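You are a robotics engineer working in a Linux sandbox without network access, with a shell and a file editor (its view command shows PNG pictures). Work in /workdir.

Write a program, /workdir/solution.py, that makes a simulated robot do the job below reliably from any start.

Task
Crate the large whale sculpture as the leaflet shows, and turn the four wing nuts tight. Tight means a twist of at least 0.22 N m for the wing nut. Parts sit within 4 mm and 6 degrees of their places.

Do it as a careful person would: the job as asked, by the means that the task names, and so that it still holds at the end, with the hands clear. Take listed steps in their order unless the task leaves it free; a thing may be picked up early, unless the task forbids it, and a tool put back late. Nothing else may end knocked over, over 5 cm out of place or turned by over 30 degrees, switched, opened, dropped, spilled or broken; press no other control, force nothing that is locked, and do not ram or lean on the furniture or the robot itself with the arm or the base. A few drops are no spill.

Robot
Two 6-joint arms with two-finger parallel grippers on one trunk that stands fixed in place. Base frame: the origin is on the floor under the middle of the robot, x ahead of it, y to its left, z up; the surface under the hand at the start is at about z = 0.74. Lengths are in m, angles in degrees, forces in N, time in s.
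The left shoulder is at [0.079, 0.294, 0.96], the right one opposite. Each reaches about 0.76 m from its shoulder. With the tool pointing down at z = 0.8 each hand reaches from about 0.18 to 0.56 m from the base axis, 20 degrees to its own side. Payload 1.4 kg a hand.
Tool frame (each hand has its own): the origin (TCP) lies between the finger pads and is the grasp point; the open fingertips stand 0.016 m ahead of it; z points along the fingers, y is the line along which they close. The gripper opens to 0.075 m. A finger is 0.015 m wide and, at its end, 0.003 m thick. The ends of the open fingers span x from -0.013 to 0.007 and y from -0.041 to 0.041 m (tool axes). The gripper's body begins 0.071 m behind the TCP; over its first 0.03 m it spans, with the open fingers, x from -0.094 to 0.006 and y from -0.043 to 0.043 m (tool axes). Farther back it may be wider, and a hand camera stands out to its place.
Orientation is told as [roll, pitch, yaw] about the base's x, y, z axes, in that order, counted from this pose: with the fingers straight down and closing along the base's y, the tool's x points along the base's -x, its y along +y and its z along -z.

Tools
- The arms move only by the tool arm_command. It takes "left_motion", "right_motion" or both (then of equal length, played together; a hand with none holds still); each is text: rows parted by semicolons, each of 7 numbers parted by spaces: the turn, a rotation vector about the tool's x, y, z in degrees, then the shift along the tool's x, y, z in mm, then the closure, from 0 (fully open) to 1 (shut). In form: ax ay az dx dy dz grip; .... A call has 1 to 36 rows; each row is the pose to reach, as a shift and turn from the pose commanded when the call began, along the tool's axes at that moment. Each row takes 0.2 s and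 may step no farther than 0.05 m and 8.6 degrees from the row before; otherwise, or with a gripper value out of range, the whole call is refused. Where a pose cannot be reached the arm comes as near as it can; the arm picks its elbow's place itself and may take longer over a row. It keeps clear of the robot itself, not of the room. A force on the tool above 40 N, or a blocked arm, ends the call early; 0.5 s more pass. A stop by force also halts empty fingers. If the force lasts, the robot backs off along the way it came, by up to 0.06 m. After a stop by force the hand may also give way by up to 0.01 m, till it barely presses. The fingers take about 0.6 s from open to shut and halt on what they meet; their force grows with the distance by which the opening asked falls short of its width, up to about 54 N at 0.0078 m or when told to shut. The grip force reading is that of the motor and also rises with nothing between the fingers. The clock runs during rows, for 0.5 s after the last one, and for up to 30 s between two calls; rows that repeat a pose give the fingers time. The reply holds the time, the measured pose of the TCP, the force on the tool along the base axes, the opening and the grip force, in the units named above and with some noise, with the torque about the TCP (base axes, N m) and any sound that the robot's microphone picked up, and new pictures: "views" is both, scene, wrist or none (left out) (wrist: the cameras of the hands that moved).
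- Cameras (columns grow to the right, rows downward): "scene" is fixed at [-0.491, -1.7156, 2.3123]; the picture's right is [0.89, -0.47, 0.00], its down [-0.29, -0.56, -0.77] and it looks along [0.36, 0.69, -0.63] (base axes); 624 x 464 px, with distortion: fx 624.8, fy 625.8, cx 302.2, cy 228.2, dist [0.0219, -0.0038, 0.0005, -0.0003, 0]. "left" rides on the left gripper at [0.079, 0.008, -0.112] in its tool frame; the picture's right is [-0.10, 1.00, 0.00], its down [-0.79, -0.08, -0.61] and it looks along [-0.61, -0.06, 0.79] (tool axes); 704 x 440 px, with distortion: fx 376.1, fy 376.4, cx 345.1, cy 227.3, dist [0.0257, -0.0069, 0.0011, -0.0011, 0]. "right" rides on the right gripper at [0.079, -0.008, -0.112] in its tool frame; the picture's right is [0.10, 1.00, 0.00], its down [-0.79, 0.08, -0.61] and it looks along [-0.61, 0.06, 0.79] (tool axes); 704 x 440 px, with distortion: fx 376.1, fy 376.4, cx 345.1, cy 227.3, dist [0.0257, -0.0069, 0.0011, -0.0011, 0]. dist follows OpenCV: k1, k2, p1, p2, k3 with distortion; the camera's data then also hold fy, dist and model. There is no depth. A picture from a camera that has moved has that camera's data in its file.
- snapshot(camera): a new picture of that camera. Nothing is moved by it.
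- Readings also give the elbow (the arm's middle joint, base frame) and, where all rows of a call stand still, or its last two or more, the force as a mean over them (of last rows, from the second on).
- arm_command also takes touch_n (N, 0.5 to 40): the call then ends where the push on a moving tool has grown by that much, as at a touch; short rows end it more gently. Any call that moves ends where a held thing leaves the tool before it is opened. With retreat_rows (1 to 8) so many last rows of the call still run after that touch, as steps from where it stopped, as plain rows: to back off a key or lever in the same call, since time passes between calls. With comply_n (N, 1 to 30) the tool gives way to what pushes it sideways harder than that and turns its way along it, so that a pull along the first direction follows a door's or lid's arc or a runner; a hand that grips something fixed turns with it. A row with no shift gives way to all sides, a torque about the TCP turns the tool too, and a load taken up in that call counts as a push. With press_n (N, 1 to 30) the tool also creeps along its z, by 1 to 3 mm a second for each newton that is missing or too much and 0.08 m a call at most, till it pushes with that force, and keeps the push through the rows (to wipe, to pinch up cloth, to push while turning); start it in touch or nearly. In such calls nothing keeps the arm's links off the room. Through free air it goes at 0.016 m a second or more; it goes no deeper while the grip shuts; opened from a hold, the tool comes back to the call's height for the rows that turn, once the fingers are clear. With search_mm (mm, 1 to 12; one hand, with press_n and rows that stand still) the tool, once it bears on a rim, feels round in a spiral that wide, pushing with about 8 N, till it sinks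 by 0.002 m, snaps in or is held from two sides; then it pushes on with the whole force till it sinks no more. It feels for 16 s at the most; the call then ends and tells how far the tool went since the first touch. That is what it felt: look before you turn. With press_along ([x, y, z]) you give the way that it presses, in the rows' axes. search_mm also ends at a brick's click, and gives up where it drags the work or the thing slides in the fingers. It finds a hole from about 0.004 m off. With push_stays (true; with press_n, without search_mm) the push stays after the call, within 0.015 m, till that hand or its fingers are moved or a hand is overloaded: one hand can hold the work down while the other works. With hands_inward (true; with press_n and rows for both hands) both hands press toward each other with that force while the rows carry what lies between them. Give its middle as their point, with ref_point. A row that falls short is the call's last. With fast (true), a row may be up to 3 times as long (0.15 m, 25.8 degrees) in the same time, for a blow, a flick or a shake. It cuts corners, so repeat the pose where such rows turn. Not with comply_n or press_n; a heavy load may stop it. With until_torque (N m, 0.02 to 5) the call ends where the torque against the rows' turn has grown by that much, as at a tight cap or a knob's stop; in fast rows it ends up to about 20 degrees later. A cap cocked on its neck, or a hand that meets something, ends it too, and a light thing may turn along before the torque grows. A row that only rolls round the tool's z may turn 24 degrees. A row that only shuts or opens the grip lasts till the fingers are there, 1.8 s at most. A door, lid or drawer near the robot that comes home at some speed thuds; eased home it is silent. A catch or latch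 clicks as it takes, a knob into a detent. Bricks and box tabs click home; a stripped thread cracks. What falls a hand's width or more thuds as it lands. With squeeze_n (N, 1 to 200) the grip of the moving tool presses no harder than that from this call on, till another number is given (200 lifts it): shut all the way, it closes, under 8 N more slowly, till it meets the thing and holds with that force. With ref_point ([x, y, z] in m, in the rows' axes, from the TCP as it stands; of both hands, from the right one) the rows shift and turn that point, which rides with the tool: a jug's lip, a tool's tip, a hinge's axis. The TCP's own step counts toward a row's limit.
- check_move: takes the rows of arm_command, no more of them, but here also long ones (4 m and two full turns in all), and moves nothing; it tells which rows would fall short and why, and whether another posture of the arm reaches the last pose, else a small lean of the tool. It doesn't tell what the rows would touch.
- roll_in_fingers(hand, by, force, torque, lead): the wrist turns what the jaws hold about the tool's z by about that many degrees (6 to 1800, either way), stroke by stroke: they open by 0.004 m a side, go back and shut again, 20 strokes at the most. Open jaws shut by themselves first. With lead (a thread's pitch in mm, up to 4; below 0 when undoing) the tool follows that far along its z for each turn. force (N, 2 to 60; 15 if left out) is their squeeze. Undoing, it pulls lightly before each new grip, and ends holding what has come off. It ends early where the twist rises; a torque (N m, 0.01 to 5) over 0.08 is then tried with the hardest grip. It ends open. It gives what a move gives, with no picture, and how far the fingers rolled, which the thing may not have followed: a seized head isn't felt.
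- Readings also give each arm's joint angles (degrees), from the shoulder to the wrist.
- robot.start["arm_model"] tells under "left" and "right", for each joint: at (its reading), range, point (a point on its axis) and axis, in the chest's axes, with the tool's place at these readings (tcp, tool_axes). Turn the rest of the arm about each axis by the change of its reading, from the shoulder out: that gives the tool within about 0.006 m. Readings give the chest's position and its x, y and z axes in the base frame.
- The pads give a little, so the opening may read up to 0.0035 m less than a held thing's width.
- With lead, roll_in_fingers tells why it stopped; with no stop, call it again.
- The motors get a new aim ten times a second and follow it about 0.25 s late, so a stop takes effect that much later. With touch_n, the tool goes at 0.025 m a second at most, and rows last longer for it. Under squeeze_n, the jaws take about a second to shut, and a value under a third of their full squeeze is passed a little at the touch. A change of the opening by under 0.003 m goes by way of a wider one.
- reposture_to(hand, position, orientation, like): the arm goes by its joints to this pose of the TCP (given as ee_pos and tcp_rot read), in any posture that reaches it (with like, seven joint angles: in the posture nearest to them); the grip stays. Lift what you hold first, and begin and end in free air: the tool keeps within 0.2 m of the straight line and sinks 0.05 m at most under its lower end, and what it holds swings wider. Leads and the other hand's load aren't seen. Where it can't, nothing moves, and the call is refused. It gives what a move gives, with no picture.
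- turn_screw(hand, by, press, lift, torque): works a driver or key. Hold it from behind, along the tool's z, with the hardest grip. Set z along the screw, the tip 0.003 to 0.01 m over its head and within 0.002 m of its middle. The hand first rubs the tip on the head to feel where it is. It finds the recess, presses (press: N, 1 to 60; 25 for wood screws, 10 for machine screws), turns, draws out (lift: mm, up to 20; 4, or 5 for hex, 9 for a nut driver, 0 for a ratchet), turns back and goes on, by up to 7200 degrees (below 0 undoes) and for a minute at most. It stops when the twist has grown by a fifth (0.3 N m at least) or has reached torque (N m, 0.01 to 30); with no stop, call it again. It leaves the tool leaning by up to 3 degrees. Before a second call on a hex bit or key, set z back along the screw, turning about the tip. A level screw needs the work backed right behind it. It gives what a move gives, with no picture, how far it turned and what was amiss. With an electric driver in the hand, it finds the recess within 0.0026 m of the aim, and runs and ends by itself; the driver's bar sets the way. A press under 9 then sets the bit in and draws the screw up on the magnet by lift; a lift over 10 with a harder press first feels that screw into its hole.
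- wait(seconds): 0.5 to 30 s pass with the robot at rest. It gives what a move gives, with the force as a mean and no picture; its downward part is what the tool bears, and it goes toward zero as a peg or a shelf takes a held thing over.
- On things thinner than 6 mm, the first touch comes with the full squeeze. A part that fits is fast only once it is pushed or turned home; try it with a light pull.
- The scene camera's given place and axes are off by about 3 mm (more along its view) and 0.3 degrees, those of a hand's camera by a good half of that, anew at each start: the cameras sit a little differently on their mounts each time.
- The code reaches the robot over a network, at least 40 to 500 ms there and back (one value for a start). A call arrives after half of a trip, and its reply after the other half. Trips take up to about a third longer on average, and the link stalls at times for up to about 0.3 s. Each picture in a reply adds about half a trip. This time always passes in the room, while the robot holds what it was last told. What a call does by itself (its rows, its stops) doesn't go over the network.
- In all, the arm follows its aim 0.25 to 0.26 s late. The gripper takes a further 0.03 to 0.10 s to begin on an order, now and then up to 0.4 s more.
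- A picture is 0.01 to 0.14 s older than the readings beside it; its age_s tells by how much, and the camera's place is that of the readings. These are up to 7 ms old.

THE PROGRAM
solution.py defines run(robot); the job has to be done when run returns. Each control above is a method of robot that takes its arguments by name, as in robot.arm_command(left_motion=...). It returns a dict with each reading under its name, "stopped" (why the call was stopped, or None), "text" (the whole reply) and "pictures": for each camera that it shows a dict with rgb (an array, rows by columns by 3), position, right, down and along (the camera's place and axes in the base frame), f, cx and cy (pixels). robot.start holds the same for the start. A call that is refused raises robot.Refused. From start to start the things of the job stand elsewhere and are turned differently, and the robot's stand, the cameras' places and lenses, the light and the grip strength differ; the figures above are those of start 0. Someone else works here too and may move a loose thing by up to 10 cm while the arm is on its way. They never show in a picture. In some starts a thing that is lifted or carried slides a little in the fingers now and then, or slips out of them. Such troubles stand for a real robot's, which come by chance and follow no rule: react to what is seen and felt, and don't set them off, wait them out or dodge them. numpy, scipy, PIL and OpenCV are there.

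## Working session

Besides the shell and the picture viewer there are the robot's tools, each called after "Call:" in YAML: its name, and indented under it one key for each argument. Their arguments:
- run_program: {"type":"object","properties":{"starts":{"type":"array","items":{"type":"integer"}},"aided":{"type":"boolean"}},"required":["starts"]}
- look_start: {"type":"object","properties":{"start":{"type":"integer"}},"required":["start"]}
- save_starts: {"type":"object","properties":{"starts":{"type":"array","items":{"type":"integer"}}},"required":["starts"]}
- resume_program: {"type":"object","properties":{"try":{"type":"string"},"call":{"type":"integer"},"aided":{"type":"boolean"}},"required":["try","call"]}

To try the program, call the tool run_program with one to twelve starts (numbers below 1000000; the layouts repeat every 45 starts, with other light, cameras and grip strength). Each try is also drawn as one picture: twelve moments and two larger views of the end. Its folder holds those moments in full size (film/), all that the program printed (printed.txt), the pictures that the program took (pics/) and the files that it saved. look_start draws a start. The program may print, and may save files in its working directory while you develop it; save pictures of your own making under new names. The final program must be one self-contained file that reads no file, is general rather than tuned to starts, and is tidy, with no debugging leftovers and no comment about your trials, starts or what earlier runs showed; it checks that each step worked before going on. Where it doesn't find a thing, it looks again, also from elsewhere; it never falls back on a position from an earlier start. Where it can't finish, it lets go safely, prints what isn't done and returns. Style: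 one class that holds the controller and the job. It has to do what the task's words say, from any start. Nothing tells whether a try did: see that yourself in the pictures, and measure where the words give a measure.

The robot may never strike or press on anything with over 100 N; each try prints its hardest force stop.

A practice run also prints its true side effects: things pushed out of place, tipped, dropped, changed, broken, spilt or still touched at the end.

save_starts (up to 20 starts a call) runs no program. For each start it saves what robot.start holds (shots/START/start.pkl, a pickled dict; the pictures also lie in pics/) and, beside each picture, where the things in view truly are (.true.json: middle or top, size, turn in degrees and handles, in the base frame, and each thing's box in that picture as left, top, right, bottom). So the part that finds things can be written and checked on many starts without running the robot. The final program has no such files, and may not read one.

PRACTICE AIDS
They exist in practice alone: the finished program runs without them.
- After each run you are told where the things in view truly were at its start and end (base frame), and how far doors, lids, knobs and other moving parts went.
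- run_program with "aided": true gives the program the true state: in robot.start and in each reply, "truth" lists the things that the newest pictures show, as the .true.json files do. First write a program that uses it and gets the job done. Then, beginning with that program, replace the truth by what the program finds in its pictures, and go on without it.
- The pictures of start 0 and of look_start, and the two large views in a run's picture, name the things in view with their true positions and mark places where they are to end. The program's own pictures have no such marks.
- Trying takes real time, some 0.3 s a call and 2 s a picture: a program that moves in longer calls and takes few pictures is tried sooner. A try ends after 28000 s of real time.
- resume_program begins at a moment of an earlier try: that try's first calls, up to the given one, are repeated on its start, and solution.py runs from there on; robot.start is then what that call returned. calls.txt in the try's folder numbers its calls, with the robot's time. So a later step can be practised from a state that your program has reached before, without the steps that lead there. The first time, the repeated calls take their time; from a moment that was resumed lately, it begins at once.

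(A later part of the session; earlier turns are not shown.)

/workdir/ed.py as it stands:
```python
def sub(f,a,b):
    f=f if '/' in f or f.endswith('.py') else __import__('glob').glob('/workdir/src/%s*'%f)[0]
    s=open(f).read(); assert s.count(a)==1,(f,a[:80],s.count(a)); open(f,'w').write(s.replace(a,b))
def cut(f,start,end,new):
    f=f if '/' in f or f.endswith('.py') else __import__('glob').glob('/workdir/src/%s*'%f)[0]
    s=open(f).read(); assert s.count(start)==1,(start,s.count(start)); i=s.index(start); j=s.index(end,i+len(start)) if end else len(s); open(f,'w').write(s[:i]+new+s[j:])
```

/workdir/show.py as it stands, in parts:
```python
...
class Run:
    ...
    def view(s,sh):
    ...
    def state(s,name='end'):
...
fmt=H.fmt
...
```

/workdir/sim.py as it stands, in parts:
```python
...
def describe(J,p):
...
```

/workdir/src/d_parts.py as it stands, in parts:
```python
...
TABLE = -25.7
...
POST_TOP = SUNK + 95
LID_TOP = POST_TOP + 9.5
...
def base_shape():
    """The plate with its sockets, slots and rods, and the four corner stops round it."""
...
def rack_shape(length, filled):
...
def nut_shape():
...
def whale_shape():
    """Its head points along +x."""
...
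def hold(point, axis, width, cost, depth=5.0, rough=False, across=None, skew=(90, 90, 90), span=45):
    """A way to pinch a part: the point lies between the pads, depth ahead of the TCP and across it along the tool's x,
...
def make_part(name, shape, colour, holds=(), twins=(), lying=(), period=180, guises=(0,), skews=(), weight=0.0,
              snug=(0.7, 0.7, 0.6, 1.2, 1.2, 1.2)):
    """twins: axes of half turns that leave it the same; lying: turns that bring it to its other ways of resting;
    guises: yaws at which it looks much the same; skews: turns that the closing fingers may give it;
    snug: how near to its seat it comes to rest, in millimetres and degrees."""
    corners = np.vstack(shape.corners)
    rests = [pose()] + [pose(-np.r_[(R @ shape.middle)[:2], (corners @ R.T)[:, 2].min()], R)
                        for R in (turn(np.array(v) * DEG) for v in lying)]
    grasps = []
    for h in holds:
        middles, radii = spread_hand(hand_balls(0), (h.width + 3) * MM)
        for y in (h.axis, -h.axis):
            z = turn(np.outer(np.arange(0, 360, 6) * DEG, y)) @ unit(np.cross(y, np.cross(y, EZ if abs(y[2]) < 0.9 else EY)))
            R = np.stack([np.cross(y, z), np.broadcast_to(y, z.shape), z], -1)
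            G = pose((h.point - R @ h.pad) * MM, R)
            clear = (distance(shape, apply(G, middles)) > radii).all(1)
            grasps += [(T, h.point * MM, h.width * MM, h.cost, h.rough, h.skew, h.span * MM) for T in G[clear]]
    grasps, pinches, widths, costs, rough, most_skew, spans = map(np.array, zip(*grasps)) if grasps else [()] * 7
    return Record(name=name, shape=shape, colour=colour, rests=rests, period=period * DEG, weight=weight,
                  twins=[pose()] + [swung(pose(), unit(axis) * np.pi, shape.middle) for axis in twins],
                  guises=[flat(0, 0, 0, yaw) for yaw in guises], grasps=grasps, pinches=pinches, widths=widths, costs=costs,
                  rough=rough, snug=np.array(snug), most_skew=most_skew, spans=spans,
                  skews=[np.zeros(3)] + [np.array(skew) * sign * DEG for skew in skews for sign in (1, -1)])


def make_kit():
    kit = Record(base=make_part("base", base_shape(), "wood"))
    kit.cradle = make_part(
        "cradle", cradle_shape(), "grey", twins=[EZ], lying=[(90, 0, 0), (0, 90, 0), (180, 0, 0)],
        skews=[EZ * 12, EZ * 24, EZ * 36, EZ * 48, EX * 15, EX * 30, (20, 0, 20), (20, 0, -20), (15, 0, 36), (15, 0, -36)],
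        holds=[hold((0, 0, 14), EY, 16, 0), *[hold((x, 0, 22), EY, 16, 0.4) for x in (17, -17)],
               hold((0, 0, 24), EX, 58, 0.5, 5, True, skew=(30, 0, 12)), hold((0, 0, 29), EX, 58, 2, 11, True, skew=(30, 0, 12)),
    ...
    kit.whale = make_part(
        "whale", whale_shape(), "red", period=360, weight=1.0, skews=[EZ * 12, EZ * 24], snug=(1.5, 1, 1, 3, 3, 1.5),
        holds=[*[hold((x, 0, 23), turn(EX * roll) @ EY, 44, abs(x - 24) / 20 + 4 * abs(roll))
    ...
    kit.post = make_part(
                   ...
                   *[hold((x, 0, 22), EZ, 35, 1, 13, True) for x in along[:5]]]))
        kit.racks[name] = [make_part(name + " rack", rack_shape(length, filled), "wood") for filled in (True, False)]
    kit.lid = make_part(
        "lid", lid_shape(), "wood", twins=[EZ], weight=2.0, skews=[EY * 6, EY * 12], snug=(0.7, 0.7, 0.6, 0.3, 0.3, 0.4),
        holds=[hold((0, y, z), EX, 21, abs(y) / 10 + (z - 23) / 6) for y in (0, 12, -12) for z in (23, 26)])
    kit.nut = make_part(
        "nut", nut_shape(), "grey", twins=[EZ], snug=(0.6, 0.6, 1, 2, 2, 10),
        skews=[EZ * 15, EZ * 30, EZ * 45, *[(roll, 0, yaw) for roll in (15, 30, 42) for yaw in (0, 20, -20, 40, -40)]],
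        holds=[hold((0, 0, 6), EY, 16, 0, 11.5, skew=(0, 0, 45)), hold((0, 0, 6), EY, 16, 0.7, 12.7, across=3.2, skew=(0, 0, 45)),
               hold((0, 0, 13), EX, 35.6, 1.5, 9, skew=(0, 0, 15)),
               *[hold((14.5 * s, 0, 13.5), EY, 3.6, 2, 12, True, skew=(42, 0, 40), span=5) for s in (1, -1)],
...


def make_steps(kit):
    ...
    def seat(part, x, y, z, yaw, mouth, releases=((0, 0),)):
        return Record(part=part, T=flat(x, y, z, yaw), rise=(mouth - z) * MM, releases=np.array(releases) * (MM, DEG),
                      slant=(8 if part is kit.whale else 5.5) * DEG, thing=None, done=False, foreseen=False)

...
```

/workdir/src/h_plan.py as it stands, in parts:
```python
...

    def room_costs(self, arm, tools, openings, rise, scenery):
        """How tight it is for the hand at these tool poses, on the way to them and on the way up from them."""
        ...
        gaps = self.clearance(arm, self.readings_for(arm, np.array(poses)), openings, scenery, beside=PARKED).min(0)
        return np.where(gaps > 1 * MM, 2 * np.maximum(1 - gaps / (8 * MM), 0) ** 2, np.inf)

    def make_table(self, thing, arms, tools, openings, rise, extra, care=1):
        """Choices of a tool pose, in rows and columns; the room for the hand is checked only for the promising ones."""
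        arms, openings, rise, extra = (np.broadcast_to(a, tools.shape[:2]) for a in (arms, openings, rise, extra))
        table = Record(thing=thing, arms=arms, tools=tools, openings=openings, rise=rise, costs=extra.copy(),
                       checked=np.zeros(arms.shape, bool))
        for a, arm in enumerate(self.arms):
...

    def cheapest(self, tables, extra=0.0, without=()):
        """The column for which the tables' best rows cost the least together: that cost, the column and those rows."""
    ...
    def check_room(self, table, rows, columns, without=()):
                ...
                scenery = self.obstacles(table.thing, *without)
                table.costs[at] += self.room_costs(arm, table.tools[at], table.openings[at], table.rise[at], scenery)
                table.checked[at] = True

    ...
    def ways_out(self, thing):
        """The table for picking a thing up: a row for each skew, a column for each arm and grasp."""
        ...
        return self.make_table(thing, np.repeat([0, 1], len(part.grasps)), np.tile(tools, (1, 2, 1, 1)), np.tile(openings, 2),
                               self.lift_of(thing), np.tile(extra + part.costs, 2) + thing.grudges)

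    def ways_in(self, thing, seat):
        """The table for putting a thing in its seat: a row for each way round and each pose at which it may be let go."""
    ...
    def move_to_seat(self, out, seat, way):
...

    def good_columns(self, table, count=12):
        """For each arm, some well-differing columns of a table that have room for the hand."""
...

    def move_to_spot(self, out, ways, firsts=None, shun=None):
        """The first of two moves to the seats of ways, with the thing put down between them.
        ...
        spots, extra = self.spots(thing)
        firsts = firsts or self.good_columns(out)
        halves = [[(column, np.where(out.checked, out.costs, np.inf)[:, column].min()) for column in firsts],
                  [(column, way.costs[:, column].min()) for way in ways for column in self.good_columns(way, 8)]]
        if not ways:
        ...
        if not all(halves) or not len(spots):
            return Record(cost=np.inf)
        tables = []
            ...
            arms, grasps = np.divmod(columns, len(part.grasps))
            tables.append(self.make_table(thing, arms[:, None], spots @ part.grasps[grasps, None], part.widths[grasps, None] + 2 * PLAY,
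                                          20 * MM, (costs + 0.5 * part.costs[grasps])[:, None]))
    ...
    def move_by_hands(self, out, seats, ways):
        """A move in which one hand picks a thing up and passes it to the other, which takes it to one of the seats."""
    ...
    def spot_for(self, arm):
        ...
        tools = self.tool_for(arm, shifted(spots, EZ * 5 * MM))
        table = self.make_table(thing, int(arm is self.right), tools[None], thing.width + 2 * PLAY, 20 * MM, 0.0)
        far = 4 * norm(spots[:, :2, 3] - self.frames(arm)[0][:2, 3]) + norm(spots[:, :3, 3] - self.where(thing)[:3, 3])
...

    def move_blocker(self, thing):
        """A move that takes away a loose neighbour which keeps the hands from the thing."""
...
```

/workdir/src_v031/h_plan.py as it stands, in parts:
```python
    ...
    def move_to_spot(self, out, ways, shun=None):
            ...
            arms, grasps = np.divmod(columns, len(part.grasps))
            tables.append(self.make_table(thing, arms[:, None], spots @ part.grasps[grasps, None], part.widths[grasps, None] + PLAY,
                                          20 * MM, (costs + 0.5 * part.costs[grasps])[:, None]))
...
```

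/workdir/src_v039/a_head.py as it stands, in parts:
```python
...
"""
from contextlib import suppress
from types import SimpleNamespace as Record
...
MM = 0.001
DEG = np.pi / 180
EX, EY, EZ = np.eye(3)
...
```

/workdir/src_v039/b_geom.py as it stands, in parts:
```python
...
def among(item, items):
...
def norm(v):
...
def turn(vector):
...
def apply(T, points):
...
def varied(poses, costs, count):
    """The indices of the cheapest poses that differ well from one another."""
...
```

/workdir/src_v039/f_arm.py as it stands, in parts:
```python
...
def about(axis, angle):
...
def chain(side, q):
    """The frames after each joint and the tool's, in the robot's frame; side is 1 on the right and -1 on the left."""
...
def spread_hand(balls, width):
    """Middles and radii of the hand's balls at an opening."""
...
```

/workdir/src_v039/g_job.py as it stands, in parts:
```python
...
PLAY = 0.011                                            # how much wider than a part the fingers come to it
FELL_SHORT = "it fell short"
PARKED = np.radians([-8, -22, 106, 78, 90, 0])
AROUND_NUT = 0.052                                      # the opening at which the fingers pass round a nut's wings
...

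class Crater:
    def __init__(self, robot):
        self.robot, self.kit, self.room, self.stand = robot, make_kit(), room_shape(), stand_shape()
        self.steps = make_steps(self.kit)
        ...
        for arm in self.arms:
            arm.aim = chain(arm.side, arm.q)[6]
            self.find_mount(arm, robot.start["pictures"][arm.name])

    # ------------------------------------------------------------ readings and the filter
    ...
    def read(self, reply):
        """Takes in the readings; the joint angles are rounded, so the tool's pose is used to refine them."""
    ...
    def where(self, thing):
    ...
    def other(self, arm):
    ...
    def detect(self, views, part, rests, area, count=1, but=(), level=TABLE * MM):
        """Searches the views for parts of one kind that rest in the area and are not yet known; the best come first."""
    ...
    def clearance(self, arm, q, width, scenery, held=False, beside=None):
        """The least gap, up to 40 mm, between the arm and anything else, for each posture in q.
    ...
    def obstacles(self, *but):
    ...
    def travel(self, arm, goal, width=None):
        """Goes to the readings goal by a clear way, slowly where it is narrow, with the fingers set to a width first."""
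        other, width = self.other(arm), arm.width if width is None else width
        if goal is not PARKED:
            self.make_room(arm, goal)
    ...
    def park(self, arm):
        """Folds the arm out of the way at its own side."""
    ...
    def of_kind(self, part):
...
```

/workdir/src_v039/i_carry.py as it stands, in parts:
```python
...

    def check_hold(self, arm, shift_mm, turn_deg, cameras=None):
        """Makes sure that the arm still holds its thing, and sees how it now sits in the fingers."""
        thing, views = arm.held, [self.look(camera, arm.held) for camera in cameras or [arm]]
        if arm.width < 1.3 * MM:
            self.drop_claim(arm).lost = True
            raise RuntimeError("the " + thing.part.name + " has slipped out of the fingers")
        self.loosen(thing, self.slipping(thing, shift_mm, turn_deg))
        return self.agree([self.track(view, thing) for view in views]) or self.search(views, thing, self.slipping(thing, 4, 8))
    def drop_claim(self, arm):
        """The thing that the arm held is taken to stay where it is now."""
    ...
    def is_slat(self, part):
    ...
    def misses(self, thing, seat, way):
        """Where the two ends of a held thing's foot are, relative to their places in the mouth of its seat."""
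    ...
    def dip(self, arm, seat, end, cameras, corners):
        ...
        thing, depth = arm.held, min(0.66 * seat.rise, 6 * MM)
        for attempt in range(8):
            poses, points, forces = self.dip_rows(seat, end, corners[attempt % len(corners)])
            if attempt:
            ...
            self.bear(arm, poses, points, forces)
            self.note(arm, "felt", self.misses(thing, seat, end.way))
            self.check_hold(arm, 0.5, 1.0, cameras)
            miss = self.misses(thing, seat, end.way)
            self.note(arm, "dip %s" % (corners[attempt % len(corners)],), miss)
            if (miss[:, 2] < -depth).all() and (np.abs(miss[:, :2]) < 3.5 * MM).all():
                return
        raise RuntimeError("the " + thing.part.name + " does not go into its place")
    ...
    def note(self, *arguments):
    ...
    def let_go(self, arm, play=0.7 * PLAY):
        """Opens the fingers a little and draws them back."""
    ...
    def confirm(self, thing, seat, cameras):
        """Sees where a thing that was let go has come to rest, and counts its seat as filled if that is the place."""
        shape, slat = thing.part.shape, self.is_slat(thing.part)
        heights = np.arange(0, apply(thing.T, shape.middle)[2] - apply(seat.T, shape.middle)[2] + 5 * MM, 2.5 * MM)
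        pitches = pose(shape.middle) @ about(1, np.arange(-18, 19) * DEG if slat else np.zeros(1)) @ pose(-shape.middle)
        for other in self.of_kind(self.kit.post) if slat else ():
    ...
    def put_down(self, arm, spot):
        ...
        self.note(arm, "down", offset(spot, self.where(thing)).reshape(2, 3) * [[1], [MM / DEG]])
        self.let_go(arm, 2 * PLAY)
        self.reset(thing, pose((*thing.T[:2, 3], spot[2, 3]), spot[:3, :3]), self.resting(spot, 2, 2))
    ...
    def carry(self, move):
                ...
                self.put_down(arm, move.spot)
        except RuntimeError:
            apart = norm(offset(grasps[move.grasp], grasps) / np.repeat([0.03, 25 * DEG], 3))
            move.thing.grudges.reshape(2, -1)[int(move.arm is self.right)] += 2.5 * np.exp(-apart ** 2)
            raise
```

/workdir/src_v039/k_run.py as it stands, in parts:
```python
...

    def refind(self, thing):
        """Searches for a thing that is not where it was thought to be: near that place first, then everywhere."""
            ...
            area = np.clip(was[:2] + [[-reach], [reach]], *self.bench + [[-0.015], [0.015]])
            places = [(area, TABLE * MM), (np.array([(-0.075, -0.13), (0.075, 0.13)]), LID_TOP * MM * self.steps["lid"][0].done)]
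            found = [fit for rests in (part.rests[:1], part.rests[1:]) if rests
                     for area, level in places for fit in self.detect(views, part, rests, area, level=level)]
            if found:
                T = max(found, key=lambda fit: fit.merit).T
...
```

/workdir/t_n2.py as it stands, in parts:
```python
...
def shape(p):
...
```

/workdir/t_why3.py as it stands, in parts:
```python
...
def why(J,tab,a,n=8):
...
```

```bash
cd /workdir && python - <<'E'
from ed import *
# parts
sub('d_','for R in (turn(np.array(v) * DEG) for v in lying)]','for R in (Rotation.from_euler("xyz", angles, degrees=True).as_matrix() for angles in lying)]')
sub('d_','''"whale", whale_shape(), "red", period=360, weight=1.0, skews=[EZ * 12, EZ * 24], snug=(1.5, 1, 1, 3, 3, 1.5),''',
'''"whale", whale_shape(), "red", period=360, weight=1.0, lying=[(180, 0, 0)], skews=[EZ * 12, EZ * 24],
        snug=(1.5, 1, 1, 3, 3, 1.5),''')
sub('d_','''"nut", nut_shape(), "grey", twins=[EZ], snug=(0.6, 0.6, 1, 2, 2, 10),''','''"nut", nut_shape(), "grey", twins=[EZ], snug=(0.6, 0.6, 1, 2, 2, 10),
        lying=[(90, 0, 0), (90, 15, 0), (90, -15, 0), (122, 0, 0)],''')
sub('d_','hold((0, 0, 13), EX, 35.6, 1.5, 9, skew=(0, 0, 15)),','hold((0, 0, 13), EX, 35.6, 1.5, 9, skew=(0, 0, 15), span=10),')
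sub('d_','''            grasps += [(T, h.point * MM,''','''            low = apply(G, middles)[..., 2].min(1) < 0
            grasps += [(T, h.point * MM,''') if 0 else None
# slip detection
sub('g_','''                arm.aim = chain(arm.side, arm.q)[6]
                return reply["stopped"] or FELL_SHORT''','''                arm.aim = chain(arm.side, arm.q)[6]
                self.feel_hold(arm)
                return reply["stopped"] or FELL_SHORT''')
sub('g_','''            except RuntimeError:
                if last:
                    raise
                self.park(other)''','''            except RuntimeError:
                if last or arm.held is not load:
                    raise
                self.park(other)''')
sub('g_','''        other, width = self.other(arm), arm.width if width is None else width
        if goal''','''        other, load, width = self.other(arm), arm.held, arm.width if width is None else width
        if goal''')
sub('i_','''    def check_hold(self, arm, shift_mm, turn_deg, cameras=None):''','''    def feel_hold(self, arm):
        """Fingers that have shut altogether have lost their thing."""
        if arm.held and arm.width < 1.3 * MM:
            thing = self.drop_claim(arm)
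            thing.lost = True
            raise RuntimeError("the " + thing.part.name + " has slipped out of the fingers")

    def check_hold(self, arm, shift_mm, turn_deg, cameras=None):''')
sub('i_','''        if arm.width < 1.3 * MM:
            self.drop_claim(arm).lost = True
            raise RuntimeError("the " + thing.part.name + " has slipped out of the fingers")
        self.loosen''','''        self.feel_hold(arm)
        self.loosen''')
# cradle
sub('i_','''            self.note(arm, "felt", self.misses(thing, seat, end.way))
            self.check_hold(arm, 0.5, 1.0, cameras)
            miss = self.misses(thing, seat, end.way)
            self.note(arm, "dip %s" % (corners[attempt % len(corners)],), miss)
            if (miss[:, 2] < -depth).all() and (np.abs(miss[:, :2]) < 3.5 * MM).all():
                return''','''            felt = self.misses(thing, seat, end.way)
            self.note(arm, "felt", felt)
            self.check_hold(arm, 0.5, 1.0, cameras)
            miss = self.misses(thing, seat, end.way)
            self.note(arm, "dip %s" % (corners[attempt % len(corners)],), miss)
            wedged = seat.part is self.kit.cradle and (felt + miss)[:, 2].max() < -1.6 * MM
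            if (wedged or (miss[:, 2] < -depth).all()) and (np.abs(miss[:, :2]) < 3.5 * MM).all():
                return''')
sub('i_','        for attempt in range(8):\n            poses, points, forces','        for attempt in range(6):\n            poses, points, forces')
sub('i_','''about(1, np.arange(-18, 19) * DEG if slat else np.zeros(1))''','''about(1, np.arange(-most, most + 1) * DEG)''')
sub('i_','''        shape, slat = thing.part.shape, self.is_slat(thing.part)
''','''        shape, slat = thing.part.shape, self.is_slat(thing.part)
        most = 18 if slat else 5 if thing.part is self.kit.cradle else 0
''')
sub('d_','slant=(8 if part is kit.whale else 5.5) * DEG','slant=(8 if part is kit.whale else 3.8 if part is kit.cradle else 5.5) * DEG')
# put down
sub('i_','''        self.let_go(arm, 2 * PLAY)''','''        self.let_go(arm, PLAY * (2 if self.clearance(arm, arm.q, thing.width + 2 * PLAY, self.obstacles()) > 1 * MM else 1))''')
sub('h_','part.widths[grasps, None] + 2 * PLAY,','part.widths[grasps, None] + PLAY,')
sub('h_','tools[None], thing.width + 2 * PLAY,','tools[None], thing.width + PLAY,')
# squeeze
sub('g_','PARKED = np.radians','SQUEEZE = 30                                            # the cost of a grasp at which the hand may brush something\nPARKED = np.radians')
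sub('h_','''    def room_costs(self, arm, tools, openings, rise, scenery):''','''    def room_costs(self, arm, tools, openings, rise, scenery, least):''')
sub('h_','''        return np.where(gaps > 1 * MM, 2 * np.maximum(1 - gaps / (8 * MM), 0) ** 2, np.inf)''',
'''        return np.select([gaps > 1 * MM, gaps > least], [2 * np.maximum(1 - gaps / (8 * MM), 0) ** 2, SQUEEZE + 4 - gaps / MM], np.inf)''')
sub('h_','''rise, extra, care=1):''','''rise, extra, care=1, least=1 * MM):''')
sub('h_','''costs=extra.copy(),
''','''least=least, costs=extra.copy(),
''')
sub('h_','table.rise[at], scenery)','table.rise[at], scenery, table.least)')
sub('h_','''np.tile(extra + part.costs, 2) + thing.grudges)''','''np.tile(extra + part.costs, 2) + thing.grudges, least=-3 * MM)''')
cut('h_','    def good_columns','    def move_to_spot','''    def good_columns(self, table, count=12, standing=False):
        """For each arm, some well-differing columns of a table that have room for the hand; with standing, only those whose
        grasp lets the part be stood on the bench."""
        part = table.thing.part
        middles, radii = spread_hand(self.right.balls, part.widths + PLAY)
        barred = np.tile(np.where(standing & ((apply(part.grasps, middles)[..., 2] - radii).min(1) < 0), np.inf, 0), 2)
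        columns = np.flatnonzero(np.isfinite(table.costs.min(0) + barred))
        for _ in range(3):
            self.check_room(table, table.costs[:, columns].argmin(0), columns)
        costs = np.where(table.checked, table.costs, np.inf).min(0) + barred
        return [a * len(part.grasps) + k for a, own in enumerate(costs.reshape(2, -1)) for k in varied(part.grasps, own, count)]

''')
sub('h_','firsts = firsts or self.good_columns(out)','firsts = firsts or self.good_columns(out, standing=True)')
sub('h_','for column in self.good_columns(way, 8)]]','for column in self.good_columns(way, 8, True)]]')
cut('h_','    def move_blocker',None,'''    def loose_near(self, thing):
        """The loose parts round a thing, the nearest first."""
        loose = [other for other in self.things if len(other.part.grasps) and not other.seat and other is not thing]
        return sorted(loose, key=lambda other: norm(other.T[:3, 3] - thing.T[:3, 3]))[:6]

    def pick_cost(self, thing, without=()):
        return self.cheapest([self.ways_out(thing)], 0, without)[0]

    def move_blocker(self, thing):
        """A move that takes away a loose neighbour which keeps the hands from the thing."""
        near = self.loose_near(thing)
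        costs = np.minimum([self.pick_cost(thing, near[:count]) for count in range(len(near) + 1)], 3 * SQUEEZE)
        for k in np.argsort(np.diff(costs)):
            if costs[k + 1] < costs[k] - SQUEEZE / 2:
                move = self.move_to_spot(self.ways_out(near[k]), [], shun=thing.T[:3, 3])
                if np.isfinite(move.cost):
                    return move
        return NO_MOVE

    def plan(self, seats):
        """The next move toward filling these seats, which all take the same part."""
        outs = [self.ways_out(thing) for thing in self.of_kind(seats[0].part) if not thing.seat]
        ways = [self.ways_in(outs[0].thing, seat) for seat in seats]
        for out in outs:
            out.ways = [Record(**{**vars(way), "thing": out.thing, "costs": way.costs.copy(), "checked": way.checked.copy()})
                        for way in ways]
        moves = [[self.move_to_seat(out, seat, way) for seat, way in zip(seats, out.ways)] for out in outs]
        pairs = zip(*linear_sum_assignment([[min(move.cost, 9 + move.cost / 20, 20) for move in row] for row in moves]))
        best = min((moves[i][j] for i, j in pairs), key=lambda move: move.cost - 4 * (move.seat.T[0, 3] > 0))
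        if best.cost > 6:
            best = cheaper(best, *[self.move_to_spot(out, out.ways) for out in outs])
        if best.cost > (8 if self.is_slat(seats[0].part) else SQUEEZE):
            best = cheaper(best, *[self.move_by_hands(out, seats, out.ways) for out in outs])
        for out in outs:
            if best.cost > SQUEEZE and any(np.isfinite(way.costs.min()) for way in out.ways):
                best = cheaper(best, self.move_blocker(out.thing))
                best = best if np.isfinite(best.cost) else self.move_to_spot(out, [])
        return best

    def plan_ahead(self, seats, later):
        """A move, if one is needed, that fetches a part of a later step before these seats are filled and bar the way to it."""
        for seat in {id(seat.part): seat for seat in later}.values():
            for thing in [thing for thing in self.of_kind(seat.part) if not thing.seat and not thing.lost]:
                near = self.loose_near(thing)
                with self.imagined(seats):
                    cost_then = self.pick_cost(thing, near)
                if cost_then > SQUEEZE and self.pick_cost(thing, near) < cost_then - 1:
                    out = self.ways_out(thing)
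                    move = self.move_blocker(thing) if self.cheapest([out])[0] > SQUEEZE else NO_MOVE
                    firsts = self.good_columns(out, standing=True)
                    if move is NO_MOVE and firsts:
                        with self.imagined([other for step in self.steps.values() for other in step
                                            if not other.done and not among(other.part, (seat.part, self.kit.nut))]):
                            move = self.move_to_spot(out, [self.ways_in(thing, seat)], firsts)
                    if np.isfinite(move.cost):
                        return move
        return None

    @contextmanager
    def imagined(self, seats):
        """Plans made within this reckon with these seats as filled."""
        self.ghosts = [(seat.part.shape, seat.T) for seat in seats]
        try:
            yield
        finally:
            self.ghosts = []
''')
import re
s=open('src/h_plan.py').read().replace('Record(cost=np.inf)','NO_MOVE'); open('src/h_plan.py','w').write(s)
sub('a_','from contextlib import suppress','from contextlib import contextmanager, suppress')
sub('g_','''

class Crater:''','''NO_MOVE = Record(cost=np.inf)


def cheaper(*moves):
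    return min(moves, key=lambda move: move.cost)


class Crater:''')
# refind
sub('k_','''            places = [(area, TABLE * MM), (np.array([(-0.075, -0.13), (0.075, 0.13)]), LID_TOP * MM * self.steps["lid"][0].done)]
            found = [fit for rests in (part.rests[:1], part.rests[1:]) if rests
                     for area, level in places for fit in self.detect(views, part, rests, area, level=level)]
''','''            found = [fit for rests in (part.rests[:1], part.rests[1:]) if rests
                     for within, level in self.shelves(area) for fit in self.detect(views, part, rests, within, level=level)]
''')
sub('k_','''    def refind(self, thing):''','''    def shelves(self, area):
        """Where within an area something may come to lie: each place's corners and height."""
        places = [(area, TABLE * MM)]
        for thing in self.things:
            if thing.part.deck is not None and not thing.lost:
                corners = apply(thing.T, np.vstack(thing.part.shape.corners))[:, :2]
                within = np.array([np.maximum(corners.min(0), area[0]), np.minimum(corners.max(0), area[1])])
                if (within[0] < within[1]).all():
                    places.append((within, thing.T[2, 3] + thing.part.deck * MM))
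        return places

    def refind(self, thing):''')
sub('d_','''              snug=(0.7, 0.7, 0.6, 1.2, 1.2, 1.2)):''','''              snug=(0.7, 0.7, 0.6, 1.2, 1.2, 1.2), deck=None):''')
sub('d_','''in millimetres and degrees."""
    corners''','''in millimetres and degrees; deck: the height of a face that things may lie on."""
    corners''')
sub('d_','rough=rough, snug=np.array(snug),','rough=rough, deck=deck, snug=np.array(snug),')
sub('d_','base_shape(), "wood"))','base_shape(), "wood", deck=0.0))')
sub('d_','rack_shape(length, filled), "wood") for','rack_shape(length, filled), "wood", deck=16.5) for')
sub('d_','''snug=(0.7, 0.7, 0.6, 0.3, 0.3, 0.4),
''','''snug=(0.7, 0.7, 0.6, 0.3, 0.3, 0.4),
        deck=LID_TOP - POST_TOP,
''')
E
cat > q.py <<'E'
from t_why3 import *
R=Run('039_start111'); J=R.state('end'); J.steps['cradles']=[Record(**{**vars(s)}) for s in J.steps['cradles']]
t0=time.time(); m=J.plan([s for s in J.steps['cradles'] if not s.done]); print(H.describe(m) if np.isfinite(m.cost) else m,time.time()-t0)
R=Run('039_start106'); J=R.state('end')
t0=time.time(); m=J.plan([s for s in J.steps['whale'] if not s.done]); print(H.describe(m) if np.isfinite(m.cost) else m,time.time()-t0)
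R=Run('039_start112'); J=R.state('end'); t=[t for t in J.things if t.lost][0]
views=[R.view(n) for n in (508,510,512,514,516,518)]
for v in views: v.arm=J.right
area=np.array([(-0.25,-0.28),(0.03,0.0)])
for within,level in J.shelves(area):
    t0=time.time(); F=J.detect(views,t.part,t.part.rests[1:],within,level=level); print(level,[(fmt(f.T),f.share,f.merit) for f in F],time.time()-t0)
    if F: t.T=F[0].T; t.lost=False
for o in J.of_kind(t.part):
    if o is not t: o.seat=True
t0=time.time(); m=J.plan([s for s in J.steps['wing nuts'] if not s.done]); print(H.describe(m) if np.isfinite(m.cost) else m,time.time()-t0)
why(J,J.ways_out(t),1)
E
python q.py
```

```text
r42R*:41.6 2.9018499851226807
l47R><46,37/61:10.2 0.3226654529571533
-0.0257 [('(-71.8 -164.9 -19.1|88.9 -12.5 133.3)', np.float64(0.9453408735495), np.float64(41.602885313554594))] 2.9144768714904785
0.0 [] 2.112379312515259
0.10033076432518806 [] 0.4429745674133301
namespace(cost=inf) 2.5541751384735107
right feasible 1534 of 14904
  tilt 26 row 10 pinch [13.  0. 12.] w 11 z [-0.2   0.39 -0.9 ] y [ 0.97 -0.05 -0.23] room 22 j4 gaps none/base/rest [ 3. -1.  3.] cost inf
  tilt 53 row 10 pinch [13.  0. 12.] w 11 z [-0.1   0.79 -0.6 ] y [-0.97  0.05  0.23] room 10 j6 gaps none/base/rest [ 1. -1.  1.] cost inf
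  tilt 15 row 18 pinch [-13.   0.  12.] w 11 z [-0.04  0.25 -0.97] y [-0.03  0.97  0.25] room 30 j4 gaps none/base/rest [-1. -1. -1.] cost inf
  tilt 21 row 10 pinch [13.  0. 12.] w 11 z [-0.21  0.29 -0.94] y [ 0.97 -0.05 -0.23] room 22 j4 gaps none/base/rest [ 4. -1.  4.] cost inf
  tilt 28 row 1 pinch [13.  0. 12.] w 11 z [-0.3   0.35 -0.89] y [ 0.94 -0.03 -0.33] room 11 j4 gaps none/base/rest [ 2. -2.  2.] cost inf
  tilt 21 row 1 pinch [13.  0. 12.] w 11 z [-0.33  0.15 -0.93] y [ 0.94 -0.03 -0.33] room 11 j4 gaps none/base/rest [ 3. -2.  2.] cost 8.3
  tilt 24 row 1 pinch [13.  0. 12.] w 11 z [-0.32  0.25 -0.92] y [ 0.94 -0.03 -0.33] room 11 j4 gaps none/base/rest [ 3. -2.  3.] cost 8.4
  tilt 17 row 10 pinch [13.  0. 12.] w 11 z [-0.22  0.19 -0.96] y [ 0.97 -0.05 -0.23] room 22 j4 gaps none/base/rest [ 4. -2.  4.] cost inf
```

```bash
cd /workdir && ls && wc -l src/*.py && cat build.py && cat mock.py
```

```text
__pycache__
ba.py
build.py
calfit.py
dev.py
e1.py
e2.py
e3.py
e4.py
ed.py
explib.py
harness.py
kin.py
mock.py
old
pics
q.py
q2.py
replay.py
runs
shots
show.py
sim.py
simall.sh
solution.py
src
src_v031
src_v034
src_v039
start0
t1.py
t_a.py
t_aim.py
t_b.py
t_c.py
t_conf.py
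t_d.py
t_d2.py
t_edge.py
t_err.py
t_f.py
t_far.py
t_fr.py
t_fr2.py
t_hy.py
t_hy2.py
t_hy3.py
t_l.py
t_log.py
t_m.py
t_mini.py
t_mos.py
t_mosaic.py
t_n.py
t_n2.py
t_nut.py
t_probe.py
t_probe2.py
t_q.py
t_r.py
t_s.py
t_short.py
t_st.py
t_st2.py
t_sum.py
t_sync.py
t_top.py
t_truth.py
t_w.py
t_w2.py
t_way.py
t_why.py
t_why2.py
t_why3.py
t_x.py
t_y.py
t_z.py
tmp
tools_lay.py
tools_sheet.py
tr.sh
tw.sh
zoom.py
    20 src/a_head.py
   104 src/b_geom.py
   149 src/c_shape.py
   229 src/d_parts.py
   173 src/e_view.py
   173 src/f_arm.py
   774 src/g_job.py
   290 src/h_plan.py
   455 src/i_carry.py
   118 src/j_nuts.py
   104 src/k_run.py
  2589 total
import sys,glob
src=''.join(open(f).read() for f in sorted(glob.glob('/workdir/src/*.py')))
mode=sys.argv[1]
if mode=='dev':
    h=open('/workdir/harness.py').read(); h=h[h.index('cv2.setNumThreads'):]
    src=src[:src.index('def run(robot):')]+'import pickle,time,io,traceback\n'+h+'\ndef run(robot):\n    J=Dev(robot); guarded(J,J.do_job)\n'
elif mode=='noscrew':
    h=open('/workdir/harness.py').read(); h=h[h.index('cv2.setNumThreads'):]
    src=src[:src.index('def run(robot):')]+'import pickle,time,io,traceback\n'+h+'''
class NoScrew(Dev):
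    def screw_down(self,seat):
        arm,_=self.plan_stroke(seat.thing); self.say('SEE',self.see_nut(self.last_arm,seat.thing),fmt(seat.thing.T)); seat.done=True
    def start_thread(self,arm,*a):
        self.last_arm=None; Dev.start_thread(self,arm,*a); self.last_arm=arm
def run(robot):
    J=NoScrew(robot); guarded(J,J.do_job)
'''
elif mode=='survey':
    h=open('/workdir/harness.py').read(); h=h[h.index('cv2.setNumThreads'):]
    src=src[:src.index('def run(robot):')]+'import pickle,time,io,traceback\n'+h+'\ndef run(robot):\n    J=Dev(robot); guarded(J,J.survey); print([t.part.name for t in J.things if t.lost])\n'
elif mode=='resume':
    src='''import sys
sys.path.insert(0,'/workdir')
from harness import *
def run(robot):
    J=Dev(robot,resume='/workdir/runs/%s')
    def job():
        %s
    guarded(J,job)
'''%(sys.argv[2],sys.argv[3] if len(sys.argv)>3 else 'J.survey=lambda:None; J.do_job()')
open('/workdir/solution.py','w').write(src)
# kinematic smoke test: real planning/motion code, perfect arms, no vision
from show import *
import sim, traceback
_R=Run('036_start91',sim.KIT); _S=_R.state('survey')
class Mock(Crater):
    def __init__(s,J,verbose=False):
        vars(s).update(vars(J)); s.robot=Record(Refused=KeyError); s.n=0; s.expect=0; s.verbose=verbose; s.out=[]; s.tw=0; s.low=99; s.hang=True
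        for a,b in zip(s.arms,_S.arms):
            a.lens=b.lens; a.mount=b.mount; a.lookouts=lookouts(a.side); a.aim=chain(a.side,a.q)[6]; a.force=np.zeros(3); a.torque=np.zeros(3); a.mat=None
        s.P=np.eye(len(s.P))*1e-8
    def call(s,control,**a): s.n+=1; return dict(text='',stopped=None)
    def send(s,arm,aims,grip=None,**o):
        assert np.isfinite(aims).all()
        g0=arm.grip; r=Crater.send(s,arm,aims,grip,**o)
        if abs(arm.grip-g0)>1e-6: arm.width=max((1-arm.grip)*OPEN,s.expect if s.closing else 0)
        return r
    closing=False
    def set_opening(s,arm,width,**o):
        s.closing=width==0; r=Crater.set_opening(s,arm,width,**o); s.closing=False; return r
    def drive(s,arm,rows,*a,**k):
        r=Crater.drive(s,arm,rows,*a,**k); rows=np.array(rows)
        over=np.maximum(LIMITS[0]-rows,rows-LIMITS[1]).max()/DEG
        if over>1.5: s.out.append('LIM%.0f@%s'%(over,s.caller()))
        gap=s.clearance(arm,rows,arm.width,s.obstacles(*s.target)).min()/MM
        if gap<-1.5:
            o=s.other(arm); far=np.radians([-90,-22,106,78,90,0]); g2=s.clearance(arm,rows,arm.width,[],beside=far).min()/MM; g3=s.clearance(arm,rows,arm.width,s.obstacles(*s.target),beside=far).min()/MM
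            kind='self' if g2<gap+0.1 else 'thing' if g3<gap+0.1 else 'arm'
            if not(kind=='arm' and gap>-15 and 'hand_over' in s.caller()) and not('is_caught' in s.caller() and gap>-3): s.out.append('HIT%.0f%s@%s'%(gap,kind,s.caller()))
        arm.q=np.clip(rows[-1],*LIMITS); arm.sag=np.zeros(6); return r
    target=[]
    def caller(s): return '.'.join([f.name for f in traceback.extract_stack() if f.filename=='all.py' and f.name not in('follow','slide','bear','bear_down','drive','do_job','do_step','advance','carry')][-2:])
    def learn_sag(s,*a): pass
    def picture(s,arm): s.n+=1; return Record(arm=arm,T=s.tool(arm)@arm.mount)
    def track(s,*a,**k): return Record(found=True,share=1.0,seen=100)
    def masks_for(s,*a): return None
    def support(s,views,shape,tries,*a): return np.zeros(len(tries))
    def search(s,views,thing,cov,guesses=(),likely=None):
        if likely is not None:
            high=(apply(thing.T,thing.part.shape.middle)-apply(likely,thing.part.shape.middle))[2]
            thing.T=likely@pose(EZ*high*0.5)@about(1,0.06) if high>0.03 and s.hang else likely
        return True
    def pick(s,m): s.expect=m.thing.part.widths[m.grasp]-0.0007; s.target=[m.thing]; Crater.pick(s,m)
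    def hand_over(s,g,meet,k): s.expect=g.held.part.widths[k]-0.0007; Crater.hand_over(s,g,meet,k)
    def is_caught(s,arm): Crater.is_caught(s,arm); return True
    def screw_down(s,seat): s.expect=0.0147; s.tw=0; s.target=[seat.thing]; Crater.screw_down(s,seat)
    def twist(s,arm,nut): s.tw+=1; return 0.05+max(s.tw-20,0)*0.1
    def see_nut(s,arm,nut): Crater.see_nut(s,arm,nut); nut.T=shifted(nut.seat.T,-EZ*0.0062*(s.tw>20)); return True
    def tamp(s,t,seat): a=Crater.tamp(s,t,seat); s.out.append('tamp-'+a.name[0]); return a
    def post_helper(s,arm,*a):
        c=Crater.post_helper(s,arm,*a)
        if len(c)<2 and arm.held.part is not s.kit.nut: s.out.append('nohelp')
        return c
    def carry(s,m):
        s.out.append('\n   '*s.verbose+m.thing.part.name[:2]+':'+H.describe(m)); Crater.carry(s,m)
    def advance(s,seats):
        try: Crater.advance(s,seats)
        except (RuntimeError,LookupError) as e: s.out.append('!!(%s@%s)'%(e,'.'.join(f.name for f in traceback.extract_tb(e.__traceback__)[-4:-1]))); raise
    def survey(s): pass
    def refind(s,t): t.lost=False
def run_mock(J,verbose=False):
    M=Mock(J,verbose); import io,contextlib; f=io.StringIO()
    with contextlib.redirect_stdout(f):
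        try: M.do_job()
        except Exception: M.out.append(traceback.format_exc())
    ok='whale is crated' in f.getvalue()
    o=M.out if verbose else [x if x[2]!=':' else x.split(':')[0]+':'+x.split(':')[1] for k,x in enumerate(M.out) if x[2]!=':' or (k+1<len(M.out) and M.out[k+1][2]!=':')]
    return ok,M,o
if __name__=='__main__':
    for i in eval(sys.argv[1]):
        t=time.time()
        J=Run(i,sim.KIT).state('survey') if isinstance(i,str) else sim.world(i)
        if isinstance(i,str): J.steps=make_steps(J.kit)
        ok,M,o=run_mock(J,len(sys.argv)>2); print(i,'OK' if ok else 'FAIL','%.0fs'%(time.time()-t),M.n,*o,flush=True)
```

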